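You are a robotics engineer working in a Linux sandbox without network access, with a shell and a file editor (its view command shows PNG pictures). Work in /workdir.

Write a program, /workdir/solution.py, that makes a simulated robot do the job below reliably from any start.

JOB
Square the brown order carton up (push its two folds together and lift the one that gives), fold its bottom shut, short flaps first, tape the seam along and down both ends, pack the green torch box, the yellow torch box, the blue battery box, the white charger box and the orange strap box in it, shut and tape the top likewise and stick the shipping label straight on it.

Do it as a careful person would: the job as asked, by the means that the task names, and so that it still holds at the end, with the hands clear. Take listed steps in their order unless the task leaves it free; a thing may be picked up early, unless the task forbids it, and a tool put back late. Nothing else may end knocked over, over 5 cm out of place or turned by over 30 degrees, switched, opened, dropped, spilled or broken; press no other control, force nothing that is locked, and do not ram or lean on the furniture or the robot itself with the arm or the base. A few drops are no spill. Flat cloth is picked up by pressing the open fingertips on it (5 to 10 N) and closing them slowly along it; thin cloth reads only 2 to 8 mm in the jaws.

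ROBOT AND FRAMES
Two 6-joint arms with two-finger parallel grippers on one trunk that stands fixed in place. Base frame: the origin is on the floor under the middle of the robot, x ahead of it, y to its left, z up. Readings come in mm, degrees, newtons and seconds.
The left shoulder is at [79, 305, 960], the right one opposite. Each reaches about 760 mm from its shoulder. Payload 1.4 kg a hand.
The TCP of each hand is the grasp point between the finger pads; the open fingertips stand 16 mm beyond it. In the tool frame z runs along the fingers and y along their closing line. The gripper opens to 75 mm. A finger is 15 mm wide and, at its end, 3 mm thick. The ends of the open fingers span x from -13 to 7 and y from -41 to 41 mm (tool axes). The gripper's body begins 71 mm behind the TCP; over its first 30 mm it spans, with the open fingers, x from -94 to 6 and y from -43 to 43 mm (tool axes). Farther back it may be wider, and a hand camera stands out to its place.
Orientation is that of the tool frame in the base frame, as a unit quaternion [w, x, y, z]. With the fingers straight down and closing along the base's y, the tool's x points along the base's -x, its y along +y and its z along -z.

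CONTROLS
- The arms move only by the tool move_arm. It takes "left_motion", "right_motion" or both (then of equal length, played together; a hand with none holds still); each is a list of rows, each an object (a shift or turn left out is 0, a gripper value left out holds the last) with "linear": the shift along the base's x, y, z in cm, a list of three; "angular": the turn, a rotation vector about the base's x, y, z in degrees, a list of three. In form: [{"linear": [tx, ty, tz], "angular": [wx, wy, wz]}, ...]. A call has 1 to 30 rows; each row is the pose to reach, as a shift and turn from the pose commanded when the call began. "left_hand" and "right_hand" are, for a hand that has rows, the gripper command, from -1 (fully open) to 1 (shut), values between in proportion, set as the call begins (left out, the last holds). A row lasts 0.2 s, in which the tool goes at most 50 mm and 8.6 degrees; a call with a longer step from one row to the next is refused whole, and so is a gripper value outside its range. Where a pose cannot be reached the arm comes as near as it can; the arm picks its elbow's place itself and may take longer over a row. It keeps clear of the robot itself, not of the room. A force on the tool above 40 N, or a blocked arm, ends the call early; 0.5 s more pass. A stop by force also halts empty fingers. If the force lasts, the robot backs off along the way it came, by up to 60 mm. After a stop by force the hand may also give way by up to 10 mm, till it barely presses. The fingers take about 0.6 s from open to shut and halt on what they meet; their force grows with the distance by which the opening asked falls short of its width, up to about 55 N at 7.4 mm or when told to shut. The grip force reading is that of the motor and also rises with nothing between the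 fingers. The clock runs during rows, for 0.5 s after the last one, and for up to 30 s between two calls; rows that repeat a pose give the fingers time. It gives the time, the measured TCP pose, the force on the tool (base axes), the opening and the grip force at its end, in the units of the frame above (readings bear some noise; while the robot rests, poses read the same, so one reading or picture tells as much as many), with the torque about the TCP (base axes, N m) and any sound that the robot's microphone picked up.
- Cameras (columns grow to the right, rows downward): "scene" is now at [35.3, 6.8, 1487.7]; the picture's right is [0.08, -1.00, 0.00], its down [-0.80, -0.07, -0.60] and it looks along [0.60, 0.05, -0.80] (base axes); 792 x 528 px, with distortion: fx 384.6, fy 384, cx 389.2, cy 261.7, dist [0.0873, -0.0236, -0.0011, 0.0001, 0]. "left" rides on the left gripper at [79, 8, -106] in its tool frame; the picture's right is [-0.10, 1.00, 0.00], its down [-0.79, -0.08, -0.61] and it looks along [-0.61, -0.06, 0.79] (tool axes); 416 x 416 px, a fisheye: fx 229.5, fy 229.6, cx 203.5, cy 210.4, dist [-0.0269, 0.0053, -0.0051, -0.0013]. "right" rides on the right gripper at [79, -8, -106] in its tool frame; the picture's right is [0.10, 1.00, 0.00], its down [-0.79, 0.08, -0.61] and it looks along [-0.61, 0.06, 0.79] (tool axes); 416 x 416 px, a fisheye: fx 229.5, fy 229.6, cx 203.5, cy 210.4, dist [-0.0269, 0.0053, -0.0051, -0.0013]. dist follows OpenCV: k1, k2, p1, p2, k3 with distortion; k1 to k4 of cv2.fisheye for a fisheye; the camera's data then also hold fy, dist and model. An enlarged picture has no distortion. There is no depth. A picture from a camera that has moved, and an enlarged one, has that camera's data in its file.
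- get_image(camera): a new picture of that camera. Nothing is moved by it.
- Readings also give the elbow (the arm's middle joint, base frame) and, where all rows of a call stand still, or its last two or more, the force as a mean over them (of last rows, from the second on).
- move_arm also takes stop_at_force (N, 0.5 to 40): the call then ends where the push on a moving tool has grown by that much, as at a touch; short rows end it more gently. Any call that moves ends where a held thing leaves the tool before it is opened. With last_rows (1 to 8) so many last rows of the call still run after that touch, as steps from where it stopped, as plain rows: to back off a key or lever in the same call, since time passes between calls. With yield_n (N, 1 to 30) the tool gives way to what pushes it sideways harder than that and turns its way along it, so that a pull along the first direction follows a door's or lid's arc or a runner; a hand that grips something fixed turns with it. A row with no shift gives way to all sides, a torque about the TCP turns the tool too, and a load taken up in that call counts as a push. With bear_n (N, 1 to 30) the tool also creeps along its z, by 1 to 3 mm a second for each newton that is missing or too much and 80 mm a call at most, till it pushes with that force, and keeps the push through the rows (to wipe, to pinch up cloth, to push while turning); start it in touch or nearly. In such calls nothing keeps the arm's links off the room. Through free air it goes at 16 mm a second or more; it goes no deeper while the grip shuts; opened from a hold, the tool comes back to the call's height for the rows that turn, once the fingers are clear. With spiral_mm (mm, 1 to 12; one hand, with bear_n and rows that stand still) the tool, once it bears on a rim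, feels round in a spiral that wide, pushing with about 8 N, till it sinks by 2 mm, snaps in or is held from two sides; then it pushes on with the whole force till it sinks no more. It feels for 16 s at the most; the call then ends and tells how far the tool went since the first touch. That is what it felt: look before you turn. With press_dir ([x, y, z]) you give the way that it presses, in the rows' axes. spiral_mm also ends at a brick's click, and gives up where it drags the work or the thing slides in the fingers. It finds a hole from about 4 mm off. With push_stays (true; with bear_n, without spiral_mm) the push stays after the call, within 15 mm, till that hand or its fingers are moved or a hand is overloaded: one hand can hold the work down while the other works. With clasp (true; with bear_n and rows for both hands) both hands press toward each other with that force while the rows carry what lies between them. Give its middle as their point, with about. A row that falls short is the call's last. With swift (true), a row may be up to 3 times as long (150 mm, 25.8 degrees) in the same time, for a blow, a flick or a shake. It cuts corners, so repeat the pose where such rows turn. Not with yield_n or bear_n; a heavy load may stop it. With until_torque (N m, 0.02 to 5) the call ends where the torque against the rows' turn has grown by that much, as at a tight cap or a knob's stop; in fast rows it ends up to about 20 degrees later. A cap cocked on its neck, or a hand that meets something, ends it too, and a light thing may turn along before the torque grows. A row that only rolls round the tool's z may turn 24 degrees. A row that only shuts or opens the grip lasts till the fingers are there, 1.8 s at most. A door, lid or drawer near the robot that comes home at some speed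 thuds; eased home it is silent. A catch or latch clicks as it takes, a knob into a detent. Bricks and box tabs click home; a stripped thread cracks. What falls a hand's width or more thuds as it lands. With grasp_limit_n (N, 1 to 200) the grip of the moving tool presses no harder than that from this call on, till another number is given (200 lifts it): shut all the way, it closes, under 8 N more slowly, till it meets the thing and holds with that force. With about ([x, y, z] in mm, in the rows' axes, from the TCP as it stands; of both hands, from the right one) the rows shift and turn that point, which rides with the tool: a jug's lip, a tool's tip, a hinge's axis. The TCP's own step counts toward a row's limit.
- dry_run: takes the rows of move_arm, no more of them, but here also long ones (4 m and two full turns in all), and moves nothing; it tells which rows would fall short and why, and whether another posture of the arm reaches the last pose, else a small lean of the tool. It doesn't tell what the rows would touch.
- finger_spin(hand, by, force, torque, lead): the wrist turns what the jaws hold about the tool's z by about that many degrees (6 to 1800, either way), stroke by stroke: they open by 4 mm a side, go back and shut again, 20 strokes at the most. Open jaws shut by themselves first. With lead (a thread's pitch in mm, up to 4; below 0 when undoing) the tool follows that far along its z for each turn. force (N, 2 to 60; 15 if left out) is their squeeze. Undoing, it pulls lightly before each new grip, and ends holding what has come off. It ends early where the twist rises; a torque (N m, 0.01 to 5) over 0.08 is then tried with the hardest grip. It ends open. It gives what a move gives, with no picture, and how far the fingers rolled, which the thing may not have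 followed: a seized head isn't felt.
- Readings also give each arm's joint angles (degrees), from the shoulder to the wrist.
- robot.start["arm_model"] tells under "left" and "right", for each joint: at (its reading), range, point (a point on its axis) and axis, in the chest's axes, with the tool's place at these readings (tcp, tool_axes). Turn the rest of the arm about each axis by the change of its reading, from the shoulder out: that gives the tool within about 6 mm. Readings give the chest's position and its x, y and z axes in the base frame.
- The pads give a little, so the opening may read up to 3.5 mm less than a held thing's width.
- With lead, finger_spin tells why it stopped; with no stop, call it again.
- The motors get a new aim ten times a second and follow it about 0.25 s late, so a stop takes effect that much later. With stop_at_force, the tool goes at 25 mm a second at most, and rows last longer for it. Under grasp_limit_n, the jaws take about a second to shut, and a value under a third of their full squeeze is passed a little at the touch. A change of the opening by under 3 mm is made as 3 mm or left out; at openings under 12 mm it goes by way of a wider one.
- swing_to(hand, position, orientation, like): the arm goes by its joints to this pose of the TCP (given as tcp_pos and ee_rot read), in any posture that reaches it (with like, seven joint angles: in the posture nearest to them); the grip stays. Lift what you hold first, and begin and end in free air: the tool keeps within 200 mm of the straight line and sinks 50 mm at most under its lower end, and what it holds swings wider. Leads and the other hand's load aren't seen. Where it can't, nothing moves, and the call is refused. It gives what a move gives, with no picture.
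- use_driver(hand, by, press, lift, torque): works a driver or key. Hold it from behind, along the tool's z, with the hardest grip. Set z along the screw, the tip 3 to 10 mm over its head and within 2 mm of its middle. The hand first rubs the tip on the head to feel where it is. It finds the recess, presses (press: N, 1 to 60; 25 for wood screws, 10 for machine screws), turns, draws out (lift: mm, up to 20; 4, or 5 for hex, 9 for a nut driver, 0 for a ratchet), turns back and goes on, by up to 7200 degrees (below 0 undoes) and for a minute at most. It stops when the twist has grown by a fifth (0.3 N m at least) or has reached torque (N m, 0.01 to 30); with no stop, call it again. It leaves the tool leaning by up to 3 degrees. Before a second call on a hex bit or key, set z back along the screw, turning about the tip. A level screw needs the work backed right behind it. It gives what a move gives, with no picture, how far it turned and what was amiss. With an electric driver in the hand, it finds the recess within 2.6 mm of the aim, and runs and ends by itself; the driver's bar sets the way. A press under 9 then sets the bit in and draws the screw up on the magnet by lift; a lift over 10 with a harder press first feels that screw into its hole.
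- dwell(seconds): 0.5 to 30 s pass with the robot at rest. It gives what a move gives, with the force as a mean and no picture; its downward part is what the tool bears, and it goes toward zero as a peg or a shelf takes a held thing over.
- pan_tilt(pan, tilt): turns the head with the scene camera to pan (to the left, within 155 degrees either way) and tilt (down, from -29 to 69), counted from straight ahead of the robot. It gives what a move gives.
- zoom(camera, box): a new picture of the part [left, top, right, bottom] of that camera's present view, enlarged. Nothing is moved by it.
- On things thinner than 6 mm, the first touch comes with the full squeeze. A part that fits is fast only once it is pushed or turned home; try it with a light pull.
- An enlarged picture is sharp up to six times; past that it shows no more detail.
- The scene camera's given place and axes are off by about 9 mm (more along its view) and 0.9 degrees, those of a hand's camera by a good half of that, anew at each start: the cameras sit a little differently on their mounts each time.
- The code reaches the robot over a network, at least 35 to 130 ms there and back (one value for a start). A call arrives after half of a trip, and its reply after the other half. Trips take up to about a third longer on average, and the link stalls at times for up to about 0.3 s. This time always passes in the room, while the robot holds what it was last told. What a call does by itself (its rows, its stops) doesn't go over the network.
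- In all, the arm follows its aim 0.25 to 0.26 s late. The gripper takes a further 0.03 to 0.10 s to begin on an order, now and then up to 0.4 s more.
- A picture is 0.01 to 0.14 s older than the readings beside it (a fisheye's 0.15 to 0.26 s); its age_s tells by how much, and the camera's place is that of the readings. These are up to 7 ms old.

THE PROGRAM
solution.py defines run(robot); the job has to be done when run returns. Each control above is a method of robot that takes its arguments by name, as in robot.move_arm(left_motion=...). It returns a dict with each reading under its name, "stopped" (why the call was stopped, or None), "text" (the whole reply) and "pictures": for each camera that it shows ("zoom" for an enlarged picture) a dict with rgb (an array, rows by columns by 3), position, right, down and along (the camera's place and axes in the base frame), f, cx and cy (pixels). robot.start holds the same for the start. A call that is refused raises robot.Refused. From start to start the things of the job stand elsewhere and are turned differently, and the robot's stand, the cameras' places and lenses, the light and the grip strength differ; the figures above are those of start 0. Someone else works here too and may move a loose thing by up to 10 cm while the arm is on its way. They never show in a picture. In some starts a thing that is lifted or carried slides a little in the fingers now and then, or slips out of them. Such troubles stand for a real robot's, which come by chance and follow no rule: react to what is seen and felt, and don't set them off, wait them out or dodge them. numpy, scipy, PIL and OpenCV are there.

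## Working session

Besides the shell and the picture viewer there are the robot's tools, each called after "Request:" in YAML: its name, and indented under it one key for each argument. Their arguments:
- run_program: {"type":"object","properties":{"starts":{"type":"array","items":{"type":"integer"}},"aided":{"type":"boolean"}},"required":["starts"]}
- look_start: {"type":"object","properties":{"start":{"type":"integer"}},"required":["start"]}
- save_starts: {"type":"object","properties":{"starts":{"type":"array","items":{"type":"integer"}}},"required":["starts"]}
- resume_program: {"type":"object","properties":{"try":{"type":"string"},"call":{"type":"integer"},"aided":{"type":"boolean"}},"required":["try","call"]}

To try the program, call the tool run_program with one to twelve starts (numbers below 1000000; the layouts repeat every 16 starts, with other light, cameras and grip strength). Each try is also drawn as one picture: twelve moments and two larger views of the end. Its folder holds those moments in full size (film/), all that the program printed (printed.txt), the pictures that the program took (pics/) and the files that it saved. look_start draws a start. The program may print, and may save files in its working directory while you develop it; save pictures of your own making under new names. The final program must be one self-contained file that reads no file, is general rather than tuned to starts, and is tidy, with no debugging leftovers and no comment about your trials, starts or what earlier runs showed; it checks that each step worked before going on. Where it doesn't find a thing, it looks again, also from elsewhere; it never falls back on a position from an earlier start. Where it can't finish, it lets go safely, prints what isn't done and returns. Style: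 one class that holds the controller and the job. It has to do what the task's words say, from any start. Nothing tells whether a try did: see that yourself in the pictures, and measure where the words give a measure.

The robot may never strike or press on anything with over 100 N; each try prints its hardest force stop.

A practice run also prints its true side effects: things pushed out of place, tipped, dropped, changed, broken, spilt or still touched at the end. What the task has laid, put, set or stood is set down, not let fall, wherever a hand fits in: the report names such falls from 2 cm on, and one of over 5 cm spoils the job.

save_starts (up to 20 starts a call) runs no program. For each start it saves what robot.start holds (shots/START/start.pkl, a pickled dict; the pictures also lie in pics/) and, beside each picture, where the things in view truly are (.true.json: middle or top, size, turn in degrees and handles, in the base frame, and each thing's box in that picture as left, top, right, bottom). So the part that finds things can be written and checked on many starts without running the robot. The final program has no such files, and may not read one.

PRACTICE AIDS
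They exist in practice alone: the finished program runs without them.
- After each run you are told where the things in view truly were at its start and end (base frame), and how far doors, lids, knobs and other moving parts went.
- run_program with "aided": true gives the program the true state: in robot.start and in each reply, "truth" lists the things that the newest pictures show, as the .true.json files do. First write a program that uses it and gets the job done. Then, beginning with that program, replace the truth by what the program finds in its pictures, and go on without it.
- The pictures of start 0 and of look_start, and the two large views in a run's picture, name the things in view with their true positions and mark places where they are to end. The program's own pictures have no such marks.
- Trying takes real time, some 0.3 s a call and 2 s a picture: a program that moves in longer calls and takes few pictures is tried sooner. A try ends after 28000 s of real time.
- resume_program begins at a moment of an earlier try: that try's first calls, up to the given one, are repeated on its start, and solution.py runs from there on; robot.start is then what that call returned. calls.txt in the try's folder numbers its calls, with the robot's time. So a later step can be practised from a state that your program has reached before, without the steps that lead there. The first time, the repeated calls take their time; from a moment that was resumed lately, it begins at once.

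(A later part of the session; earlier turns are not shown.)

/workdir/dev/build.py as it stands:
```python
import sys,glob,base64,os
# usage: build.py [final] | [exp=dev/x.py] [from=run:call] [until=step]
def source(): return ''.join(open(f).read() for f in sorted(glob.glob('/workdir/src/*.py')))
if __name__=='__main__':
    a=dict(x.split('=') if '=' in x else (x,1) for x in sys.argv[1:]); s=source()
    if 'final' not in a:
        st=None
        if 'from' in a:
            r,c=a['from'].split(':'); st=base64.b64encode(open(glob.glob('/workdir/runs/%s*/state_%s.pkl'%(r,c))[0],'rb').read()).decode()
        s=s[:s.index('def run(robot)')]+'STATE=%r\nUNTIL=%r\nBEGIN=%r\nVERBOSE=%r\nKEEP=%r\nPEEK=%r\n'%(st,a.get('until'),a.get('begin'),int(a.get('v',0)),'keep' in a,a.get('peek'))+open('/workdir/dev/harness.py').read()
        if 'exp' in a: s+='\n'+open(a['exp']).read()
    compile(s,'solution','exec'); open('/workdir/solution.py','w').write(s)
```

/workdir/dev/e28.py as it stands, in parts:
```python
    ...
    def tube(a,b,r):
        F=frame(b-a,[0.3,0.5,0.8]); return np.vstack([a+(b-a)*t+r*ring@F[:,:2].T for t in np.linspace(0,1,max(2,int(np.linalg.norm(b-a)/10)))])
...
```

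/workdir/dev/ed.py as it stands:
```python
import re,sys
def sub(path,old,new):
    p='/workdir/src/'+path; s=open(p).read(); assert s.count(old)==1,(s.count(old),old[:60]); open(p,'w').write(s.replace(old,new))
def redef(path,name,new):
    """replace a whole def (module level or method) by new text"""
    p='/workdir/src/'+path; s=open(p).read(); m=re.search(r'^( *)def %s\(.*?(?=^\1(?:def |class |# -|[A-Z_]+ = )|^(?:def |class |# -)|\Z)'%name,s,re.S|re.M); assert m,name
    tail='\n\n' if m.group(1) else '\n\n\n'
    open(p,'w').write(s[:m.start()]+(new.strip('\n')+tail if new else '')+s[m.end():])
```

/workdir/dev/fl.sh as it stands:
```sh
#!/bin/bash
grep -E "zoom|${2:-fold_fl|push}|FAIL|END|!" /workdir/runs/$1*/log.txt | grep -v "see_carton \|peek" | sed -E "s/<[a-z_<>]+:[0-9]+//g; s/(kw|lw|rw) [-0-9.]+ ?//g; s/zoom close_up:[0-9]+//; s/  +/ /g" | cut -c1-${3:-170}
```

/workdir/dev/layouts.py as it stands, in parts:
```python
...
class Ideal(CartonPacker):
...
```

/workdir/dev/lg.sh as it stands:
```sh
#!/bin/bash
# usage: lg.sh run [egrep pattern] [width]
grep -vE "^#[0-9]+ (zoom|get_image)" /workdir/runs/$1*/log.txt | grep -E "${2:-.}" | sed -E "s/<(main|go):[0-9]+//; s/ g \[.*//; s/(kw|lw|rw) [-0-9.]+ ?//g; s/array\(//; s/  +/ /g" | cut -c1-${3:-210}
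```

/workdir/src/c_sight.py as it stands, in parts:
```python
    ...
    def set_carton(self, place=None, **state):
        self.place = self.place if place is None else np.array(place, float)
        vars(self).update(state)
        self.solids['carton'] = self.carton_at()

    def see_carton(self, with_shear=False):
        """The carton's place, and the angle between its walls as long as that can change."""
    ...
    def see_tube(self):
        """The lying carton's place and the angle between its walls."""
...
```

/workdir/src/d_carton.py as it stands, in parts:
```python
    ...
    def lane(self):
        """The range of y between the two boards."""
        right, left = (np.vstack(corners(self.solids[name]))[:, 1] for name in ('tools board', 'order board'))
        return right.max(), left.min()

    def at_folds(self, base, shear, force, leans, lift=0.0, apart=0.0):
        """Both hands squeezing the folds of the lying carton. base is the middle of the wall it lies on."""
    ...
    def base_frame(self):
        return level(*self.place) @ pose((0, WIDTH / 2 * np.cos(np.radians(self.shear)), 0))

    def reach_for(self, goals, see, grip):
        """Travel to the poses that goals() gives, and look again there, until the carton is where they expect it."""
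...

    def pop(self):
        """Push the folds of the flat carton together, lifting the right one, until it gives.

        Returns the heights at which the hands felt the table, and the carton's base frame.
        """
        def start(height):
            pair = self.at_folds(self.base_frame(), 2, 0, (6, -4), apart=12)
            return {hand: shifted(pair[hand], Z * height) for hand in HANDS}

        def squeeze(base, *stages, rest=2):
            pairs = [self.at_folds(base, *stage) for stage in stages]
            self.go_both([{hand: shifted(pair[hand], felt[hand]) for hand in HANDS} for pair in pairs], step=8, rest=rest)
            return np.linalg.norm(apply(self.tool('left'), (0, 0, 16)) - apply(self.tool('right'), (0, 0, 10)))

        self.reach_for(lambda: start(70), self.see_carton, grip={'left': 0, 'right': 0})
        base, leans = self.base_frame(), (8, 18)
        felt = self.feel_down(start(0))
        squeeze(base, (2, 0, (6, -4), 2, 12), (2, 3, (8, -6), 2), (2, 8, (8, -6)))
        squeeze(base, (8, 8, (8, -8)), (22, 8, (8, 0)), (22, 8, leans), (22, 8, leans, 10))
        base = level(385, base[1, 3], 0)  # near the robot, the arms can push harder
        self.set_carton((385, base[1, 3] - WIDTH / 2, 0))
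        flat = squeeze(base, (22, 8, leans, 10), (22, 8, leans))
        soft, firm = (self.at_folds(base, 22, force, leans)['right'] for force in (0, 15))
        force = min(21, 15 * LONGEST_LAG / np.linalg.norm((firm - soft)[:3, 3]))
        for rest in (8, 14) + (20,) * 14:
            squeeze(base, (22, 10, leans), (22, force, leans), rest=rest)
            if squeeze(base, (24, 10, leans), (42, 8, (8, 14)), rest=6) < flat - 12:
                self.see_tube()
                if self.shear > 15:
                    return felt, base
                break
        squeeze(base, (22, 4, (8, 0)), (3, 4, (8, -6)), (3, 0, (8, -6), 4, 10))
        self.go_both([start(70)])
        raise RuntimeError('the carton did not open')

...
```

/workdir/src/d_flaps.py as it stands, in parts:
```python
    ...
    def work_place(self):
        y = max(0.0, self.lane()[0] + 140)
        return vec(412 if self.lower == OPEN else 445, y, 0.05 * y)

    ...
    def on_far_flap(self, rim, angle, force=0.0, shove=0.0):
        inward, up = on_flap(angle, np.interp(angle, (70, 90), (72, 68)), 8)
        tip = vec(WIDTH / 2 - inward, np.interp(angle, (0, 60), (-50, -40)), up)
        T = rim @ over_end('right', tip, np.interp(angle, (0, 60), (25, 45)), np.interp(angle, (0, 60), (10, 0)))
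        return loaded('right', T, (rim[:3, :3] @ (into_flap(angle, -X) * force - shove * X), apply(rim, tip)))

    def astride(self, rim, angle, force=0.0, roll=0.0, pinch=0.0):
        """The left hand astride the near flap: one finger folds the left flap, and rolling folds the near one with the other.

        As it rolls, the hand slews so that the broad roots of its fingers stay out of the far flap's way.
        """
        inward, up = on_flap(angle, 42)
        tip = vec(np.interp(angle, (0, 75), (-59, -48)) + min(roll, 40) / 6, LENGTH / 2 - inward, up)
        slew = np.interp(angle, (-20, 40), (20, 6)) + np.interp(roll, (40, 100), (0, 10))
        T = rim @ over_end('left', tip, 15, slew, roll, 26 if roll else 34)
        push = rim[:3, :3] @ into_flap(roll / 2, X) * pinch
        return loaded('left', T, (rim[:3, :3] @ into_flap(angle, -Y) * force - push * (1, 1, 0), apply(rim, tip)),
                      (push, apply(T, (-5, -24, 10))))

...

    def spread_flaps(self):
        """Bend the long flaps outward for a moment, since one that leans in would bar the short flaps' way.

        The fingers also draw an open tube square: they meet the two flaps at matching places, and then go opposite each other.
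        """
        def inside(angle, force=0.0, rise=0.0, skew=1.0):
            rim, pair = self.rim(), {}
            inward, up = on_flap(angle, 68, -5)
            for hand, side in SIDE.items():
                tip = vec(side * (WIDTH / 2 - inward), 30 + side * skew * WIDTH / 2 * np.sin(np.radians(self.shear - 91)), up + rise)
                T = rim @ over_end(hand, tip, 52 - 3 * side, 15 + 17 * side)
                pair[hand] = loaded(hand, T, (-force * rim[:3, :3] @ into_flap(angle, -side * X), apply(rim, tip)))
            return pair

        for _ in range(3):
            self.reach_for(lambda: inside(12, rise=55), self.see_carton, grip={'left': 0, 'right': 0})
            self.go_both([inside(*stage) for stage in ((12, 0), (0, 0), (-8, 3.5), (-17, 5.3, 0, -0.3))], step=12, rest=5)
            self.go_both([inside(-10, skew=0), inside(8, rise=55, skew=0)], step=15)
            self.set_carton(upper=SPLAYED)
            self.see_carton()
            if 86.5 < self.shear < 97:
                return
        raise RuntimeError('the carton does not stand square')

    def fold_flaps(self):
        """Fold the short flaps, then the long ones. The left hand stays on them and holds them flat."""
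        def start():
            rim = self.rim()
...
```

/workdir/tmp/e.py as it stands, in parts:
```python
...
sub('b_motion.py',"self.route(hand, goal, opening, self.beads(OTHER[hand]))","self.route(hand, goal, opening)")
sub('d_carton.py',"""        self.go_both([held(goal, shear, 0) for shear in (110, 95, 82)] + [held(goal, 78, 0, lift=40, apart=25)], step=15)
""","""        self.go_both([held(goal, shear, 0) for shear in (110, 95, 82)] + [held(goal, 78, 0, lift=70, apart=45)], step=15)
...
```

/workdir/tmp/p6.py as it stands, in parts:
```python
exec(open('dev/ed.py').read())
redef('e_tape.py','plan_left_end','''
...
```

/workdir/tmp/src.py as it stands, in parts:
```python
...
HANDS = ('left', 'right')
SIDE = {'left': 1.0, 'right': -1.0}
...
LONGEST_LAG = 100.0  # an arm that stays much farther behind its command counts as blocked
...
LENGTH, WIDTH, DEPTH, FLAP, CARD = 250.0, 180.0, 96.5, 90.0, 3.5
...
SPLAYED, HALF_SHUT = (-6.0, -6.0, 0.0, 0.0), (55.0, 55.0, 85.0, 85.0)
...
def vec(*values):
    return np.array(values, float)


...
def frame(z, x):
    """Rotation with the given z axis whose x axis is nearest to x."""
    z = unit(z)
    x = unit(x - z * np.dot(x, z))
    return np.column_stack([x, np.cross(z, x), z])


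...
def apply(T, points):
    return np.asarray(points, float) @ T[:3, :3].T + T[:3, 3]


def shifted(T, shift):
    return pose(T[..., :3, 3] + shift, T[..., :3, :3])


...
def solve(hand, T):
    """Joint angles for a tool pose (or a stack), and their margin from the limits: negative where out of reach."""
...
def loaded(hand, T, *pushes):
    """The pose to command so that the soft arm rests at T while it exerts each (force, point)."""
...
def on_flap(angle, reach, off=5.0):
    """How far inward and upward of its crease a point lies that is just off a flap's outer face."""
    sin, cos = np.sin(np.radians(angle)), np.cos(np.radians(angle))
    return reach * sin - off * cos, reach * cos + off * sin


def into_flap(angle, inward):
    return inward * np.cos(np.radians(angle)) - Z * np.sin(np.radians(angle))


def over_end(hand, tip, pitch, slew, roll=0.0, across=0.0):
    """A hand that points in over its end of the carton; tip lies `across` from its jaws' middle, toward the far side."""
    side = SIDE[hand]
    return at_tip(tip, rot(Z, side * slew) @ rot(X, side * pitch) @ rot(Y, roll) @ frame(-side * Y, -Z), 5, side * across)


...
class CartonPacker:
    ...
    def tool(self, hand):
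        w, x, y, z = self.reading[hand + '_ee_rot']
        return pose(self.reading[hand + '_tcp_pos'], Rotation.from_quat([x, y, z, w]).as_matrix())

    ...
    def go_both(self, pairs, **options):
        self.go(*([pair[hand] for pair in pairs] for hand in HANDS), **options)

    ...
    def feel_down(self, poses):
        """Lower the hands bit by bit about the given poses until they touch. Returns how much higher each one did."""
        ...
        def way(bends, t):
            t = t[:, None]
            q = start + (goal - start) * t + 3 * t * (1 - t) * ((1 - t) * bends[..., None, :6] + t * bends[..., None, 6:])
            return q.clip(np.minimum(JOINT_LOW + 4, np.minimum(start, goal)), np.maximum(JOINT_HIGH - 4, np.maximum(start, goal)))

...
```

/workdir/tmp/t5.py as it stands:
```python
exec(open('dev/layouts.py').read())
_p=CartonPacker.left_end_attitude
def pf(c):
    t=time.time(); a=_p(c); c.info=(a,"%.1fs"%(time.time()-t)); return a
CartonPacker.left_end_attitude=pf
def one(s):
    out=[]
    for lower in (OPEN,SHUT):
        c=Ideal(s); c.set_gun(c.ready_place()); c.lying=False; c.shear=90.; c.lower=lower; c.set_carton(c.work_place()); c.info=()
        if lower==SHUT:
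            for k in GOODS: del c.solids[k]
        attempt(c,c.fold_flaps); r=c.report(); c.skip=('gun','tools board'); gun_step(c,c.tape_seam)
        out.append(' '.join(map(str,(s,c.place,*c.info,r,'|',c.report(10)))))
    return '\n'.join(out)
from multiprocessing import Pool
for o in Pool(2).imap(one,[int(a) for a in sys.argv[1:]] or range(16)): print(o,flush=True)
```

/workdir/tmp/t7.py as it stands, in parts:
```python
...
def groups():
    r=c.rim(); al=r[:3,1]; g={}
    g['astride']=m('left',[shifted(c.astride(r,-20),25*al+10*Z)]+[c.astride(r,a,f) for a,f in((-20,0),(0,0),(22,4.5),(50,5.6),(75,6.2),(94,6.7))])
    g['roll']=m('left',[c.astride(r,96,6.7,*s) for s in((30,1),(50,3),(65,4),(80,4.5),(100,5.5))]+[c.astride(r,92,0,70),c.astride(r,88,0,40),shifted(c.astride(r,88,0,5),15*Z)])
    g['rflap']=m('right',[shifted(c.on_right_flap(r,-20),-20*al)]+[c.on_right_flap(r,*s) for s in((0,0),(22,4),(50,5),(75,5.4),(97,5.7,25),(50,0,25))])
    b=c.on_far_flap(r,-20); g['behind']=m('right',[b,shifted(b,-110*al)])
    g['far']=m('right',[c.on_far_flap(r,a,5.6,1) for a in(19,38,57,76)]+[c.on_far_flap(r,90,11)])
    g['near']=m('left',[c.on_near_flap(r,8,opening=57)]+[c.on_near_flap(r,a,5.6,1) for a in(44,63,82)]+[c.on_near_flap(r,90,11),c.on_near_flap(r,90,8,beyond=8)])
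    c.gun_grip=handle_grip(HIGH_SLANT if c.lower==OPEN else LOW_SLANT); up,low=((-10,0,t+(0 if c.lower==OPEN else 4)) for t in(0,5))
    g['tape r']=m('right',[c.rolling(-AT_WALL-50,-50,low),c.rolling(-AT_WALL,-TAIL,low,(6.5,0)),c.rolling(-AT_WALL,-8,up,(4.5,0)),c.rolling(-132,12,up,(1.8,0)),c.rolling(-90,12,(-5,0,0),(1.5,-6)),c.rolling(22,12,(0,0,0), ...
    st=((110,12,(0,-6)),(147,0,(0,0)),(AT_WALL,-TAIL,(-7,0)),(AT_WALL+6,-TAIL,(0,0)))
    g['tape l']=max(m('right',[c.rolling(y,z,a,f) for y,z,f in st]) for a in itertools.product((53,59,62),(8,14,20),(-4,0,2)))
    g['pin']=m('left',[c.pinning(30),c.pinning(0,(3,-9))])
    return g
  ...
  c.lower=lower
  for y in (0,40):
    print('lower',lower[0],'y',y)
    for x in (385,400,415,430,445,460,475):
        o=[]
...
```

```bash
cd /workdir; sed -n '/STEP 6/,$p' runs/124_start18/log.txt | grep -E "zoom|push" | sed -E 's/<(fold|succ|see|locate)[a-z_]*:[0-9]+//g; s/close_up:[0-9]+//; s/ w [0-9.]+ q.*//; s/(kw|lw|rw|ltf|rtf|ftf) [-0-9.]+ ?//g; s/  +/ /g' | cut -c1-140; sed -n '/STEP 6/,$p' runs/124_start30/log.txt | grep -E "zoom|push" | sed -E 's/<(fold|succ|see|locate)[a-z_]*:[0-9]+//g; s/close_up:[0-9]+//; s/ w [0-9.]+ q.*//; s/(kw|lw|rw|ltf|rtf|ftf) [-0-9.]+ ?//g; s/  +/ /g' | cut -c1-140 | head -14
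```

```text
#108 zoom (([324.0, 35.0, 879.0], -88.0, 90), 'kbf -1.4 fbf -1.4 lbf 0 rbf -0 ')
#113 zoom (([340.0, 36.0, 879.0], -88.0, 90), 'kbf -1.3 fbf 55.9 lbf 87.2 rbf 101.1 ')
#115 push:1295 r p [495.7 -24.5 996.2] lag [-28.7 13.6 -2.7] F [ 4.2 -2.2 0.9]
#116 zoom (([321.0, 39.0, 881.0], -94.0, 90), 'kbf 15.1 fbf 56.9 lbf 87 rbf 88.9 ')
#117 push:1295 r p [464.6 -30.8 990.6] lag [-37.3 8.4 -11.6] F [ 4.8 -3. 1.5]
#118 zoom (([309.0, 43.0, 882.0], -98.0, 90), 'kbf 23.1 fbf 57.5 lbf 87.4 rbf 88.9 ')
#119 push:1295 r p [452.7 -31.5 987.1] lag [-53.8 3.5 -25.5] F [ 7.7 -2.4 5.8]
#120 zoom (([305.0, 45.0, 881.0], -100.0, 90), 'kbf 26.4 fbf 57.4 lbf 87.7 rbf 88.9 ')
#121 push:1295 r p [449.6 -30.5 986.3] lag [-66.4 2.2 -31.3] F [ 6.8 -3.2 4. ]
#122 zoom (([304.0, 45.0, 881.0], -100.0, 90), 'kbf 28.4 fbf 57.4 lbf 87.8 rbf 88.9 ')
#123 push:1295 r p [448.8 -30.3 986.1] lag [-73.8 2.5 -34.2] F [ 8. -3.7 6.6]
#124 zoom (([304.0, 45.0, 881.0], -100.0, 90), 'kbf 28.7 fbf 57.5 lbf 87.9 rbf 88.9 ')
#125 push:1295 r p [443.8 -30.6 984.7] lag [-76.6 2.6 -33.7] F [ 6.8 -4.1 5.1]
#126 zoom (([302.0, 45.0, 881.0], -100.0, 90), 'kbf 33.3 fbf 57.5 lbf 88.2 rbf 88.9 ')
#127 push:1295 r p [435.2 -29. 980. ] lag [-77. 0.8 -33.6] F [ 8.1 -1.7 5.4]
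#128 zoom (([300.0, 46.0, 881.0], -101.0, 90), 'kbf 44.8 fbf 57.6 lbf 88.8 rbf 89.1 ')
#129 push:1295 r p [398.1 -17.6 966.8] lag [-46.8 -11.6 -31.4] F [3.8 0.5 4.8]
#130 zoom (([300.0, 46.0, 881.0], -101.0, 90), 'kbf 77.8 fbf 57.7 lbf 89.5 rbf 89.1 ')
#131 push:1295 r p [398.7 -21.6 949.8] lag [-12.5 -30.7 -53.3] F [-1.1 -0.3 13.6]
#132 zoom (([301.0, 46.0, 881.0], -101.0, 90), 'kbf 90.3 fbf 57.8 lbf 90 rbf 90 ')
#136 push:1295 l p [403.5 106.5 990.7] lag [19.8 -0.9 -1.8] F [-3.6 1.2 0.8]
#137 zoom (([309.0, 52.0, 881.0], -104.0, 90), 'kbf 90.3 fbf 52.2 lbf 90 rbf 90 ')
#138 push:1295 l p [415.4 101.4 967.8] lag [ 14.3 3.9 -13.5] F [-2.8 1.6 4.6]
#139 zoom (([309.0, 52.0, 881.0], -104.0, 90), 'kbf 90.3 fbf 71.8 lbf 90 rbf 90 ')
#140 push:1295 l p [425.9 101.2 944.5] lag [ -7.6 15.4 -35.5] F [ 3.1 0.4 10.7]
#141 zoom (([309.0, 52.0, 881.0], -104.0, 90), 'kbf 90.3 fbf 90.3 lbf 90 rbf 90 ')
#144 zoom (([309.0, 52.0, 881.0], -104.0, 90), 'kbf 90.3 fbf 90.2 lbf 90 rbf 90 ')
#110 zoom (([325.0, -13.0, 879.0], -83.0, 90), 'kbf -1.5 fbf -1.4 lbf 0.1 rbf -0.1 ')
#115 zoom (([335.0, -16.0, 879.0], -82.0, 90), 'kbf -1.4 fbf 53.8 lbf 88 rbf 92.1 ')
#117 push:1295 r p [ 495.5 -62.6 1001.6] lag [-27.5 8. -4.6] F [ 6.5 -1.6 3.5]
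#118 zoom (([325.0, -16.0, 879.0], -86.0, 90), 'kbf 20.1 fbf 54.1 lbf 87 rbf 88.7 ')
#119 push:1295 r p [477. -67.4 996.1] lag [-42. 1.2 -14.2] F [ 6.7 -0.2 3.4]
#120 zoom (([319.0, -16.0, 879.0], -87.0, 90), 'kbf 27.1 fbf 54.2 lbf 87.3 rbf 88.6 ')
#121 push:1295 r p [464. -67.7 988.6] lag [-47.7 -2.6 -19.2] F [6.6 0.3 4.1]
#122 zoom (([319.0, -16.0, 879.0], -87.0, 90), 'kbf 40.5 fbf 54.2 lbf 88 rbf 88.6 ')
#123 push:1295 r p [451.7 -67.9 974.9] lag [-43.7 -3.6 -20.6] F [ 4.4 -0.2 3.6]
#124 zoom (([319.0, -16.0, 879.0], -87.0, 90), 'kbf 57.7 fbf 54.2 lbf 88.7 rbf 88.6 ')
#125 push:1295 r p [435.6 -67.1 952.9] lag [-25.5 -5.9 -20.1] F [ 4.1 -0.8 4.1]
#126 zoom (([319.0, -16.0, 879.0], -87.0, 90), 'kbf 81.4 fbf 54.2 lbf 89.5 rbf 89.1 ')
#127 push:1295 r p [438.9 -68. 940.8] lag [-17.5 -17.3 -36.7] F [ 3.7 0.1 11.9]
#128 zoom (([321.0, -16.0, 879.0], -87.0, 90), 'kbf 90.3 fbf 54.3 lbf 90 rbf 90 ')
```

```bash
cd /workdir; cat > tmp/ed1.py <<'E'
exec(open('dev/ed.py').read())
redef('d_carton.py','pop','''
    def pop(self):
        """Push the folds of the flat carton together, lifting the right one, until it gives.

        Returns the heights at which the hands felt the table, and the carton's base frame.
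        """
        def start(height):
            pair = self.at_folds(self.base_frame(), 2, 0, (6, -4), apart=12)
            return {hand: shifted(pair[hand], Z * height) for hand in HANDS}

        def squeeze(*stages, rest=2):
            pairs = [self.at_folds(base, *stage) for stage in stages]
            self.go_both([{hand: shifted(pair[hand], felt[hand]) for hand in HANDS} for pair in pairs], step=8, rest=rest)
            return np.linalg.norm(apply(self.tool('left'), (0, 0, 16)) - apply(self.tool('right'), (0, 0, 10)))

        self.reach_for(lambda: start(70), self.see_carton, grip={'left': 0, 'right': 0})
        base, leans, above = self.base_frame(), (8, 18), start(70)
        soft, firm = (self.at_folds(base, 22, force, leans)['right'] for force in (0, 15))
        force = min(21, 15 * LONGEST_LAG / np.linalg.norm((firm - soft)[:3, 3]))
        felt = self.feel_down(start(0))
        squeeze((2, 0, (6, -4), 2, 12), (2, 3, (8, -6), 2), (2, 8, (8, -6)))
        flat = squeeze((8, 8, (8, -8)), (22, 8, (8, 0)), (22, 8, leans))
        for rest in (8, 14) + (20,) * 14:
            squeeze((22, 10, leans), (22, force, leans), rest=rest)
            if squeeze((24, 10, leans), (42, 8, (8, 14)), rest=6) < min(flat - 12, 415):
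                self.see_tube()
                if self.shear > 15:
                    return felt, base
                break
        squeeze((22, 4, (8, 0)), (3, 4, (8, -6)), (3, 0, (8, -6), 4, 10))
        self.go_both([above])
        raise RuntimeError('the carton did not open')
''')
redef('d_flaps.py','spread_flaps','''
    def spread_flaps(self):
        """Bend the long flaps outward for a moment, since one that leans in would bar the short flaps' way.

        Pushing them apart along the short diagonal also squares an open tube.
        """
        def inside(angle, force=0.0, rise=0.0, diagonal=0.0):
            rim, pair = self.rim(), {}
            inward, up = on_flap(angle, 68, -5)
            skew = np.clip(diagonal * (91 - self.shear), -4 * diagonal, 4 * diagonal) - WIDTH / 2 * np.cos(np.radians(self.shear))
            for hand, side in SIDE.items():
                tip = vec(side * (WIDTH / 2 - inward), 30 + side * skew, up + rise)
                T = rim @ over_end(hand, tip, 52 - 3 * side, 15 + 17 * side)
                push = side * skew / (WIDTH / 2 - inward) * Y - into_flap(angle, -side * X)
                pair[hand] = loaded(hand, T, (force * rim[:3, :3] @ push, apply(rim, tip)))
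            return pair

        for diagonal in (3.5, 5, 6.5):
            self.reach_for(lambda: inside(12, rise=55), self.see_carton, grip={'left': 0, 'right': 0})
            self.go_both([inside(*stage, 0, diagonal) for stage in ((12, 0), (0, 0), (-8, 3.5), (-17, 5.3))], step=12, rest=5)
            self.go_both([inside(-10), inside(8, rise=55)], step=15)
            self.set_carton(upper=SPLAYED)
            self.see_carton()
            if 86.5 < self.shear < 96:
                return
        raise RuntimeError('the carton does not stand square')
''')
sub('d_flaps.py',"over_end('left', tip, 15, slew, roll,","over_end('left', tip, np.interp(roll, (30, 100), (15, 27)), slew, roll,")
sub('d_flaps.py',"np.interp(angle, (0, 60), (-50, -40)), up)","np.interp(angle, (30, 70), (-10, -40)), up)")
sub('d_flaps.py',"self.lane()[0] + 140)","self.lane()[0] + 148)")
E
python3 tmp/ed1.py; sed -i 's/for x in (385,400,415,430,445,460,475)/for x in (400,415,430,445,460)/; s/for y in (0,40)/for y in (0,50)/; s/(75,5.4),(97,5.7,25)/(75,5.4),(95,5.7),(97,5.7,25)/' tmp/t7.py; python3 tmp/t7.py; cat > tmp/p1.py <<'E'
exec(open('dev/layouts.py').read())
for s in range(16):
    c=Ideal(s); b=c.base_frame(); so,fi=(c.at_folds(b,22,f,(8,18)) for f in(0,15)); F=min(21,1500/np.linalg.norm((fi['right']-so['right'])[:3,3]))
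    P=c.at_folds(b,22,F,(8,18)); print(s,'%.1f'%F,'left lag %.0f'%np.linalg.norm((P['left']-so['left'])[:3,3]),[round(min(solve(h,c.at_folds(b,*st)[h])[1] for st in((22,F,(8,18)),(42,8,(8,14)),(2,8,(8,-6))))) for h in HANDS],end=' | ')
E
python3 tmp/p1.py; python3 tmp/t5.py 1 2
```

```text
lower 0.0 y 0
400 tape r    13 astride  14 | tape r    15 astride  17 | tape r    16 rflap    18 | rflap      8 astride  15 | rflap     -1 behind   12
415 tape r    13 astride  14 | tape r    15 astride  17 | tape r    16 rflap    18 | rflap      8 tape r   16 | rflap     -2 behind    2
430 tape r    13 astride  14 | tape r    14 astride  17 | tape r    15 rflap    18 | rflap      7 behind    9 | behind    -8 rflap    -3
445 tape r    12 astride  14 | tape r    14 astride  17 | tape r    15 behind   16 | behind    -0 rflap     6 | behind   -16 rflap    -5
460 tape r    12 astride  14 | tape r    13 astride  17 | behind     7 far      13 | behind   -10 rflap     5 | behind   -27 far     -10
lower 0.0 y 50
400 tape l     0 tape r    7 | tape l     8 tape r   10 | tape r    12 astride  14 | tape r    14 astride  16 | tape r    15 astride  15
415 tape l    -6 tape r    8 | tape l     6 tape r   10 | tape r    12 astride  14 | tape r    14 astride  17 | behind     6 far      13
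430 tape l    -9 tape r    8 | tape l     3 tape r   11 | tape r    12 astride  14 | behind    13 tape r   14 | behind    -4 far       8
445 tape l   -12 tape r    9 | tape l     0 tape r   11 | tape l    12 tape r   13 | behind     3 far       9 | behind   -13 far      -2
460 tape l   -15 tape r    9 | tape l     0 tape r   11 | behind     5 far       9 | behind    -6 far       0 | behind   -23 far     -10
lower 90.0 y 0
400 tape r     8 astride  14 | tape r     9 astride  12 | astride    6 tape r   10 | astride    1 tape r   11 | astride   -3 rflap     3
415 tape r     9 astride  14 | tape r    10 astride  15 | astride    9 tape r   10 | astride    4 tape r   12 | astride    0 rflap     3
430 tape r     9 astride  14 | tape r    10 astride  17 | tape r    11 astride  12 | astride    7 rflap    12 | astride    3 rflap     4
445 tape r    10 tape l   13 | tape r    11 astride  17 | tape r    12 astride  16 | astride   11 rflap    13 | behind     4 rflap     4
460 tape l    10 tape r   10 | tape r    11 astride  17 | tape r    13 astride  19 | behind    11 rflap    13 | behind    -7 rflap     4
lower 90.0 y 50
400 tape l   -11 tape r    9 | tape l     2 tape r    9 | tape r    10 astride  12 | astride    4 tape r   11 | astride   -2 tape r   12
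415 tape l   -13 tape r    9 | tape l     0 tape r   10 | tape r    10 tape l   12 | astride    7 tape r   11 | astride    1 tape r   13
430 tape l   -16 tape r   10 | tape l     0 tape r   10 | tape l     9 tape r   11 | astride   10 tape r   12 | astride    4 tape r   14
445 tape l   -19 tape r   10 | tape l    -6 tape r   11 | tape l     7 tape r   12 | astride   13 tape r   13 | astride    7 behind    8
460 tape l   -22 tape r   11 | tape l    -9 tape r   12 | tape l     4 tape r   13 | behind    14 tape r   15 | behind    -3 astride  10
0 15.4 left lag 94 [58, 45] | 1 16.6 left lag 71 [40, 46] | 2 15.0 left lag 73 [56, 54] | 3 15.5 left lag 89 [65, 59] | 4 16.6 left lag 94 [69, 62] | 5 16.3 left lag 89 [45, 66] | 6 18.8 left lag 105 [41, 52] | 7 17.2 left lag 82 [50, 55] | 8 14.5 left lag 83 [58, 37] | 9 17.5 left lag 78 [45, 49] | 10 14.2 left lag 74 [67, 49] | 11 15.1 left lag 86 [64, 52] | 12 16.3 left lag 80 [60, 36] | 13 16.0 left lag 89 [64, 47] | 14 18.0 left lag 80 [41, 45] | 15 13.8 left lag 68 [36, 34] | 1 [412.    1.4   0.1] [62. 11. -4.] 0.5s  | tape_left_end:1542: arms=2; tape_left_end:1549: arms=7; tape_left_end:1550: arms=7; tape_left_end:1551: arms=10; tape_seam:1591: ik=3
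1 [445.    1.4   0.1] [62. 17. -4.] 0.5s  | tape_left_end:1542: arms=9; tape_left_end:1549: arms=-1; tape_left_end:1550: arms=1
2 [412.   50.7   2.5] [62. 20. -2.] 0.4s  | tape_along:1534: arms=10; tape_seam:1587: arms=7; tape_left_end:1542: arms=-5; tape_left_end:1549: arms=3; tape_left_end:1550: arms=-4; tape_left_end:1551: arms=-1; tape_seam:1589: arms=7; tape_seam:1591: ik=1
2 [445.   50.7   2.5] [53. 20. -4.] 0.3s  | tape_left_end:1542: arms=-1; tape_left_end:1549: arms=-6; tape_left_end:1550: arms=-4; tape_left_end:1551: arms=5
```

```bash
cd /workdir; python3 - <<'E'
exec(open('dev/ed.py').read())
sub('d_flaps.py',"self.lane()[0] + 148)","self.lane()[0] + 145)")
sub('d_flaps.py',"y, 0.05 * y)","y, 1 + 0.07 * y)")
E
cat > dev/pl.sh <<'E'
#!/bin/bash
# carton places per step
for r in "$@"; do echo "== $r squeezes $(bash /workdir/dev/lg.sh $r 'squeeze' | grep -c ' l p')"; bash /workdir/dev/lg.sh $r 'see_carton|see_tube|STEP|Trouble' 70 | sed -n '/STEP 2/,$p' | sed -E "s/ \('err'.*//; s/ None//; s/^#[0-9]+ see_(carton|tube) //; s/(STEP [0-9]+).*/\n\1/; s/\.[0-9]* / /; s/\.[0-9]* / /" | uniq | tr '\n' ' ' | sed -E 's/ +/ /g; s/(#[0-9]+) STEP/\n\1 S/g'; echo; done
E
python3 dev/build.py until=8
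```

```text
(no output)
```

Request:
run_program:
  starts: [18,20,24,31]
  aided: true

```text
start 18: the program ran to its end; ended at 386 s after 178 calls; force stops 0; side effects: none; picture: runs/125_start18/film.png
truly, at the start (base frame, mm): green torch box middle [382.0, 493.0, 776.0], turned 100.0 degrees; brown order carton inside top [408.0, 226.0, 833.0], turned -80.0 degrees; yellow torch box middle [471.0, 509.0, 776.0], turned 100.0 degrees; blue battery box middle [559.0, 472.0, 759.0], turned 100.0 degrees; white charger box middle [540.0, 575.0, 765.0], turned 100.0 degrees; orange strap box middle [618.0, 536.0, 760.0], turned 100.0 degrees; shipping label middle [568.0, -322.0, 823.0], turned -95.0 degrees; brown order carton back bottom flap middle [388.0, 40.0, 752.0], turned to 0.0 degrees (shut 90.0, open 0.0); brown order carton back wall middle [480.0, 56.0, 752.0], turned to 178.0 degrees (shut 90.0, open 0.0); brown order carton front bottom flap middle [357.0, 217.0, 742.0], turned to 0.0 degrees (shut 90.0, open 0.0); brown order carton left bottom flap middle [355.0, 252.0, 749.0], turned to 0.0 degrees (shut 90.0, open 0.0); brown order carton left wall middle [443.0, 268.0, 749.0], turned to 2.0 degrees (shut 90.0, open 0.0); brown order carton back top flap middle [573.0, 72.0, 752.0], turned to 0.0 degrees (shut 90.0, open 0.0); red tape gun middle [515.0, -161.0, 777.0], turned -5.0 degrees; brown order carton front top flap middle [542.0, 249.0, 742.0], turned to 0.0 degrees (shut 90.0, open 0.0); order board middle [500.0, 515.0, 744.0], turned 100.0 degrees
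truly, at the end (base frame, mm): brown order carton middle [341.0, 44.0, 879.0], turned -88.0 degrees; green torch box middle [382.0, 493.0, 776.0], turned 100.0 degrees; brown order carton inside top [433.0, 48.0, 921.0], turned -88.0 degrees; yellow torch box middle [471.0, 509.0, 776.0], turned 100.0 degrees; blue battery box middle [559.0, 472.0, 759.0], turned 100.0 degrees; white charger box middle [540.0, 575.0, 765.0], turned 100.0 degrees; orange strap box middle [618.0, 536.0, 760.0], turned 100.0 degrees; shipping label middle [568.0, -322.0, 823.0], turned -95.0 degrees
truly, parts that move: brown order carton back bottom flap turns from 90 (shut) to 0 (open) degrees: 0 at the start, -13.4 to 90.3 on the way, 90 at the end; brown order carton back wall turns from 90 (shut) to 0 (open) degrees: 178 at the start, 46.3 to 178 on the way, 91 at the end; brown order carton front bottom flap turns from 90 (shut) to 0 (open) degrees: 0 at the start, -12.1 to 90.3 on the way, 90.3 at the end; brown order carton left bottom flap turns from 90 (shut) to 0 (open) degrees: 0 at the start, 0 to 104.2 on the way, 90 at the end; brown order carton left wall turns from 90 (shut) to 0 (open) degrees: 2 at the start, 2 to 133.7 on the way, 89 at the end; brown order carton back top flap turns from 90 (shut) to 0 (open) degrees: 0 at the start, 0 to 7.4 on the way, 7.4 at the end; brown order carton front top flap turns from 90 (shut) to 0 (open) degrees: 0 at the start, -0.4 to 2.7 on the way, 1.7 at the end; brown order carton left top flap turns from 90 (shut) to 0 (open) degrees: 0 at the start, -0.1 to 0.1 on the way, -0.1 at the end
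The carton is packed, taped and labelled.
#176 END step 8 t=382 cpu=33

start 20: the program ran to its end; ended at 511 s after 247 calls; force stops 0; side effects: none; picture: runs/125_start20/film.png
truly, at the start (base frame, mm): green torch box middle [758.0, 443.0, 776.0], turned -66.0 degrees; brown order carton inside top [467.0, 76.0, 833.0], turned -86.0 degrees; yellow torch box middle [676.0, 406.0, 776.0], turned -66.0 degrees; blue battery box middle [582.0, 420.0, 759.0], turned -66.0 degrees; white charger box middle [625.0, 325.0, 765.0], turned -66.0 degrees; orange strap box middle [539.0, 344.0, 760.0], turned -66.0 degrees; shipping label middle [552.0, -481.0, 823.0], turned -97.0 degrees; brown order carton back bottom flap middle [430.0, -108.0, 752.0], turned to 0.0 degrees (shut 90.0, open 0.0); brown order carton front bottom flap middle [416.0, 71.0, 742.0], turned to 0.0 degrees (shut 90.0, open 0.0); brown order carton left bottom flap middle [417.0, 107.0, 749.0], turned to 0.0 degrees (shut 90.0, open 0.0); brown order carton back wall middle [523.0, -101.0, 752.0], turned to 178.0 degrees (shut 90.0, open 0.0); brown order carton left wall middle [507.0, 114.0, 749.0], turned to 2.0 degrees (shut 90.0, open 0.0); brown order carton back top flap middle [617.0, -93.0, 752.0], turned to 0.0 degrees (shut 90.0, open 0.0); brown order carton front top flap middle [603.0, 86.0, 742.0], turned to 0.0 degrees (shut 90.0, open 0.0); brown order carton left top flap middle [596.0, 121.0, 749.0], turned to 0.0 degrees (shut 90.0, open 0.0); red tape gun middle [504.0, -318.0, 777.0], turned -7.0 degrees
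truly, at the end (base frame, mm): brown order carton middle [520.0, -90.0, 879.0], turned -110.0 degrees; green torch box middle [758.0, 443.0, 776.0], turned -66.0 degrees; brown order carton inside top [606.0, -122.0, 921.0], turned -110.0 degrees; yellow torch box middle [676.0, 406.0, 776.0], turned -66.0 degrees; blue battery box middle [582.0, 420.0, 759.0], turned -66.0 degrees; white charger box middle [625.0, 325.0, 765.0], turned -66.0 degrees; orange strap box middle [539.0, 344.0, 760.0], turned -66.0 degrees; shipping label middle [552.0, -482.0, 823.0], turned -97.0 degrees; red tape gun middle [403.0, -454.0, 777.0], turned -113.0 degrees
truly, parts that move: brown order carton back bottom flap turns from 90 (shut) to 0 (open) degrees: 0 at the start, -14.2 to 0 on the way, -1.3 at the end; brown order carton front bottom flap turns from 90 (shut) to 0 (open) degrees: 0 at the start, -22.8 to 57.5 on the way, 22.2 at the end; brown order carton left bottom flap turns from 90 (shut) to 0 (open) degrees: 0 at the start, 0 to 106.6 on the way, 87.4 at the end; brown order carton back wall turns from 90 (shut) to 0 (open) degrees: 178 at the start, 45 to 178 on the way, 91.6 at the end; brown order carton left wall turns from 90 (shut) to 0 (open) degrees: 2 at the start, 2 to 135 on the way, 88.5 at the end; brown order carton back top flap turns from 90 (shut) to 0 (open) degrees: 0 at the start, -0.1 to 7.9 on the way, 7.3 at the end; brown order carton front top flap turns from 90 (shut) to 0 (open) degrees: 0 at the start, -3 to 1.2 on the way, -1.7 at the end; brown order carton left top flap turns from 90 (shut) to 0 (open) degrees: 0 at the start, -1.3 to 0 on the way, -0.4 at the end
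#131 Trouble ('the left arm does not reach that far') reachable:273<rows_through:699<push:1292<fold_long_flap:1300<fold_flaps:1361
Trouble in trying to fold the bottom shut: the left arm does not reach that far
#152 Trouble ('the left arm does not reach that far') reachable:273<rows_through:699<fold_flaps:1357
Trouble in trying to fold the bottom shut: the left arm does not reach that far
#169 ! push:1292<fold_long_flap:1300 ['stopped in row 4 (left hand): the held thing left the tool; the commanded pose is now the measured one']
#198 Trouble ('a long flap does not go down') fold_long_flap:1304<fold_flaps:1361
Trouble in trying to fold the bottom shut: a long flap does not go down
#199 ! back_off:821<let_go:1911 ['stopped in row 3 (left hand): the held thing left the tool; the commanded pose is now the measured one']
#215 ! fold_flaps:1355<succeeds:1924 ['stopped in row 16 (left hand): the held thing left the tool; the commanded pose is now the measured one']
#239 Trouble ('the left arm does not reach that far') reachable:273<rows_through:699<push:1292<fold_long_flap:1300<fold_flaps:1361
Trouble in trying to fold the bottom shut: the left arm does not reach that far
Not done: fold the bottom shut; tape the bottom
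#245 END step 6 t=508 cpu=35

start 24: the program ran to its end; ended at 522 s after 213 calls; force stops 0; side effects: none; picture: runs/125_start24/film.png
truly, at the start (base frame, mm): green torch box middle [645.0, 503.0, 776.0], turned -95.0 degrees; brown order carton inside top [377.0, 236.0, 833.0], turned -95.0 degrees; yellow torch box middle [555.0, 511.0, 776.0], turned -95.0 degrees; blue battery box middle [480.0, 570.0, 759.0], turned -95.0 degrees; white charger box middle [471.0, 467.0, 765.0], turned -95.0 degrees; orange strap box middle [405.0, 525.0, 760.0], turned -95.0 degrees; shipping label middle [470.0, -363.0, 823.0], turned -90.0 degrees; brown order carton back bottom flap middle [310.0, 61.0, 752.0], turned to 0.0 degrees (shut 90.0, open 0.0); brown order carton left bottom flap middle [333.0, 275.0, 749.0], turned to 0.0 degrees (shut 90.0, open 0.0); brown order carton back wall middle [404.0, 53.0, 752.0], turned to 178.0 degrees (shut 90.0, open 0.0); brown order carton left wall middle [422.0, 267.0, 749.0], turned to 2.0 degrees (shut 90.0, open 0.0); brown order carton front bottom flap middle [326.0, 240.0, 742.0], turned to 0.0 degrees (shut 90.0, open 0.0); brown order carton left top flap middle [512.0, 259.0, 749.0], turned to 0.0 degrees (shut 90.0, open 0.0); brown order carton back top flap middle [497.0, 45.0, 752.0], turned to 0.0 degrees (shut 90.0, open 0.0); red tape gun middle [403.0, -208.0, 777.0], turned 0.0 degrees; order board middle [525.0, 514.0, 744.0], turned -95.0 degrees
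truly, at the end (base frame, mm): brown order carton middle [335.0, 5.0, 879.0], turned -97.0 degrees; green torch box middle [645.0, 503.0, 776.0], turned -95.0 degrees; brown order carton inside top [426.0, -7.0, 921.0], turned -97.0 degrees; yellow torch box middle [555.0, 511.0, 776.0], turned -95.0 degrees; blue battery box middle [480.0, 570.0, 759.0], turned -95.0 degrees; white charger box middle [471.0, 467.0, 765.0], turned -95.0 degrees; orange strap box middle [405.0, 525.0, 760.0], turned -95.0 degrees; shipping label middle [470.0, -363.0, 823.0], turned -90.0 degrees; red tape gun middle [317.0, -362.0, 777.0], turned -103.0 degrees
truly, parts that move: brown order carton back bottom flap turns from 90 (shut) to 0 (open) degrees: 0 at the start, -15.2 to 90.3 on the way, 90.1 at the end; brown order carton left bottom flap turns from 90 (shut) to 0 (open) degrees: 0 at the start, 0 to 103 on the way, 90 at the end; brown order carton back wall turns from 90 (shut) to 0 (open) degrees: 178 at the start, 45 to 178 on the way, 90.9 at the end; brown order carton left wall turns from 90 (shut) to 0 (open) degrees: 2 at the start, 2 to 135 on the way, 89.1 at the end; brown order carton front bottom flap turns from 90 (shut) to 0 (open) degrees: 0 at the start, -11.8 to 90.3 on the way, 90.3 at the end; brown order carton left top flap turns from 90 (shut) to 0 (open) degrees: 0 at the start, 0 to 0 on the way, 0 at the end; brown order carton back top flap turns from 90 (shut) to 0 (open) degrees: 0 at the start, 0 to 4.4 on the way, 4.4 at the end; brown order carton front top flap turns from 90 (shut) to 0 (open) degrees: 0 at the start, -1.3 to 2.3 on the way, 2.3 at the end
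#92 Trouble ('the carton is not square') square_up:1164
Trouble in trying to square the carton up: the carton is not square
#147 ! push:1292<fold_long_flap:1300 ['stopped in row 1 (left hand): the held thing left the tool; the commanded pose is now the measured one']
The carton is packed, taped and labelled.
#211 END step 8 t=518 cpu=38

start 31: the program ran to its end; ended at 155 s after 98 calls; force stops 0; side effects: none; picture: runs/125_start31/film.png
truly, at the start (base frame, mm): brown order carton middle [336.0, 176.0, 742.0], turned -98.0 degrees; green torch box middle [603.0, 442.0, 776.0], turned -92.0 degrees; brown order carton inside top [295.0, 182.0, 833.0], turned -98.0 degrees; yellow torch box middle [513.0, 445.0, 776.0], turned -92.0 degrees; blue battery box middle [435.0, 500.0, 759.0], turned -92.0 degrees; white charger box middle [431.0, 396.0, 765.0], turned -92.0 degrees; orange strap box middle [363.0, 450.0, 760.0], turned -92.0 degrees; shipping label middle [493.0, -369.0, 823.0], turned -87.0 degrees; brown order carton back wall middle [312.0, -2.0, 752.0], turned to 178.0 degrees (shut 90.0, open 0.0); brown order carton back bottom flap middle [219.0, 11.0, 752.0], turned to 0.0 degrees (shut 90.0, open 0.0); brown order carton back top flap middle [405.0, -15.0, 752.0], turned to 0.0 degrees (shut 90.0, open 0.0); brown order carton front bottom flap middle [243.0, 189.0, 742.0], turned to 0.0 degrees (shut 90.0, open 0.0); brown order carton left wall middle [341.0, 211.0, 749.0], turned to 2.0 degrees (shut 90.0, open 0.0); brown order carton left bottom flap middle [252.0, 224.0, 749.0], turned to 0.0 degrees (shut 90.0, open 0.0); brown order carton front top flap middle [429.0, 164.0, 742.0], turned to 0.0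 degrees (shut 90.0, open 0.0); brown order carton left top flap middle [430.0, 199.0, 749.0], turned to 0.0 degrees (shut 90.0, open 0.0)
truly, at the end (base frame, mm): brown order carton middle [336.0, 176.0, 742.0], turned -98.0 degrees; green torch box middle [603.0, 442.0, 776.0], turned -92.0 degrees; brown order carton inside top [295.0, 182.0, 833.0], turned -98.0 degrees; yellow torch box middle [513.0, 445.0, 776.0], turned -92.0 degrees; blue battery box middle [435.0, 500.0, 759.0], turned -92.0 degrees; white charger box middle [431.0, 396.0, 765.0], turned -92.0 degrees; orange strap box middle [363.0, 450.0, 760.0], turned -92.0 degrees; shipping label middle [493.0, -369.0, 823.0], turned -87.0 degrees; red tape gun middle [359.0, -369.0, 777.0], turned -89.0 degrees
truly, parts that move: brown order carton back wall turns from 90 (shut) to 0 (open) degrees: 178 at the start, 178 to 178 on the way, 178 at the end; brown order carton back bottom flap turns from 90 (shut) to 0 (open) degrees: 0 at the start, 0 to 0 on the way, 0 at the end; brown order carton back top flap turns from 90 (shut) to 0 (open) degrees: 0 at the start, 0 to 0 on the way, 0 at the end; brown order carton front bottom flap turns from 90 (shut) to 0 (open) degrees: 0 at the start, 0 to 0 on the way, 0 at the end; brown order carton left wall turns from 90 (shut) to 0 (open) degrees: 2 at the start, 2 to 2 on the way, 2 at the end; brown order carton left bottom flap turns from 90 (shut) to 0 (open) degrees: 0 at the start, 0 to 0 on the way, 0 at the end; brown order carton front top flap turns from 90 (shut) to 0 (open) degrees: 0 at the start, 0 to 0 on the way, 0 at the end; brown order carton left top flap turns from 90 (shut) to 0 (open) degrees: 0 at the start, 0 to 0 on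 the way, 0 at the end
#54 ! feel_down:729<pop:1124 ["right hand out of reach, approached as far as the arm can: row 6 (row 6: the arm would meet the robot's body; short by 11.0 mm and 0.0 degrees)"]
#54 Trouble ('right hand out of reach, approached as far as the arm can') feel_down:729<pop:1124<square_up:1150
Trouble in trying to square the carton up: right hand out of reach, approached as far as the arm can
#66 ! feel_down:729<pop:1124 ["right hand out of reach, approached as far as the arm can: row 6 (row 6: the arm would meet the robot's body; short by 11.0 mm and 0.0 degrees)"]
#66 Trouble ('right hand out of reach, approached as far as the arm can') feel_down:729<pop:1124<square_up:1150
Trouble in trying to square the carton up: right hand out of reach, approached as far as the arm can
#78 ! feel_down:729<pop:1124 ["right hand out of reach, approached as far as the arm can: row 6 (row 6: the arm would meet the robot's body; short by 12.0 mm and 0.0 degrees)"]
#78 Trouble ('right hand out of reach, approached as far as the arm can') feel_down:729<pop:1124<square_up:1150
Trouble in trying to square the carton up: right hand out of reach, approached as far as the arm can
#90 ! feel_down:729<pop:1124 ["right hand out of reach, approached as far as the arm can: row 6 (row 6: the arm would meet the robot's body; short by 11.0 mm and 0.0 degrees)"]
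#90 Trouble ('right hand out of reach, approached as far as the arm can') feel_down:729<pop:1124<square_up:1150
Trouble in trying to square the carton up: right hand out of reach, approached as far as the arm can
Not done: square the carton up; stand it bottom up; bring it within reach; spread the long flaps; fold the bottom shut; tape the bottom
#96 END step 2 t=152 cpu=21
```

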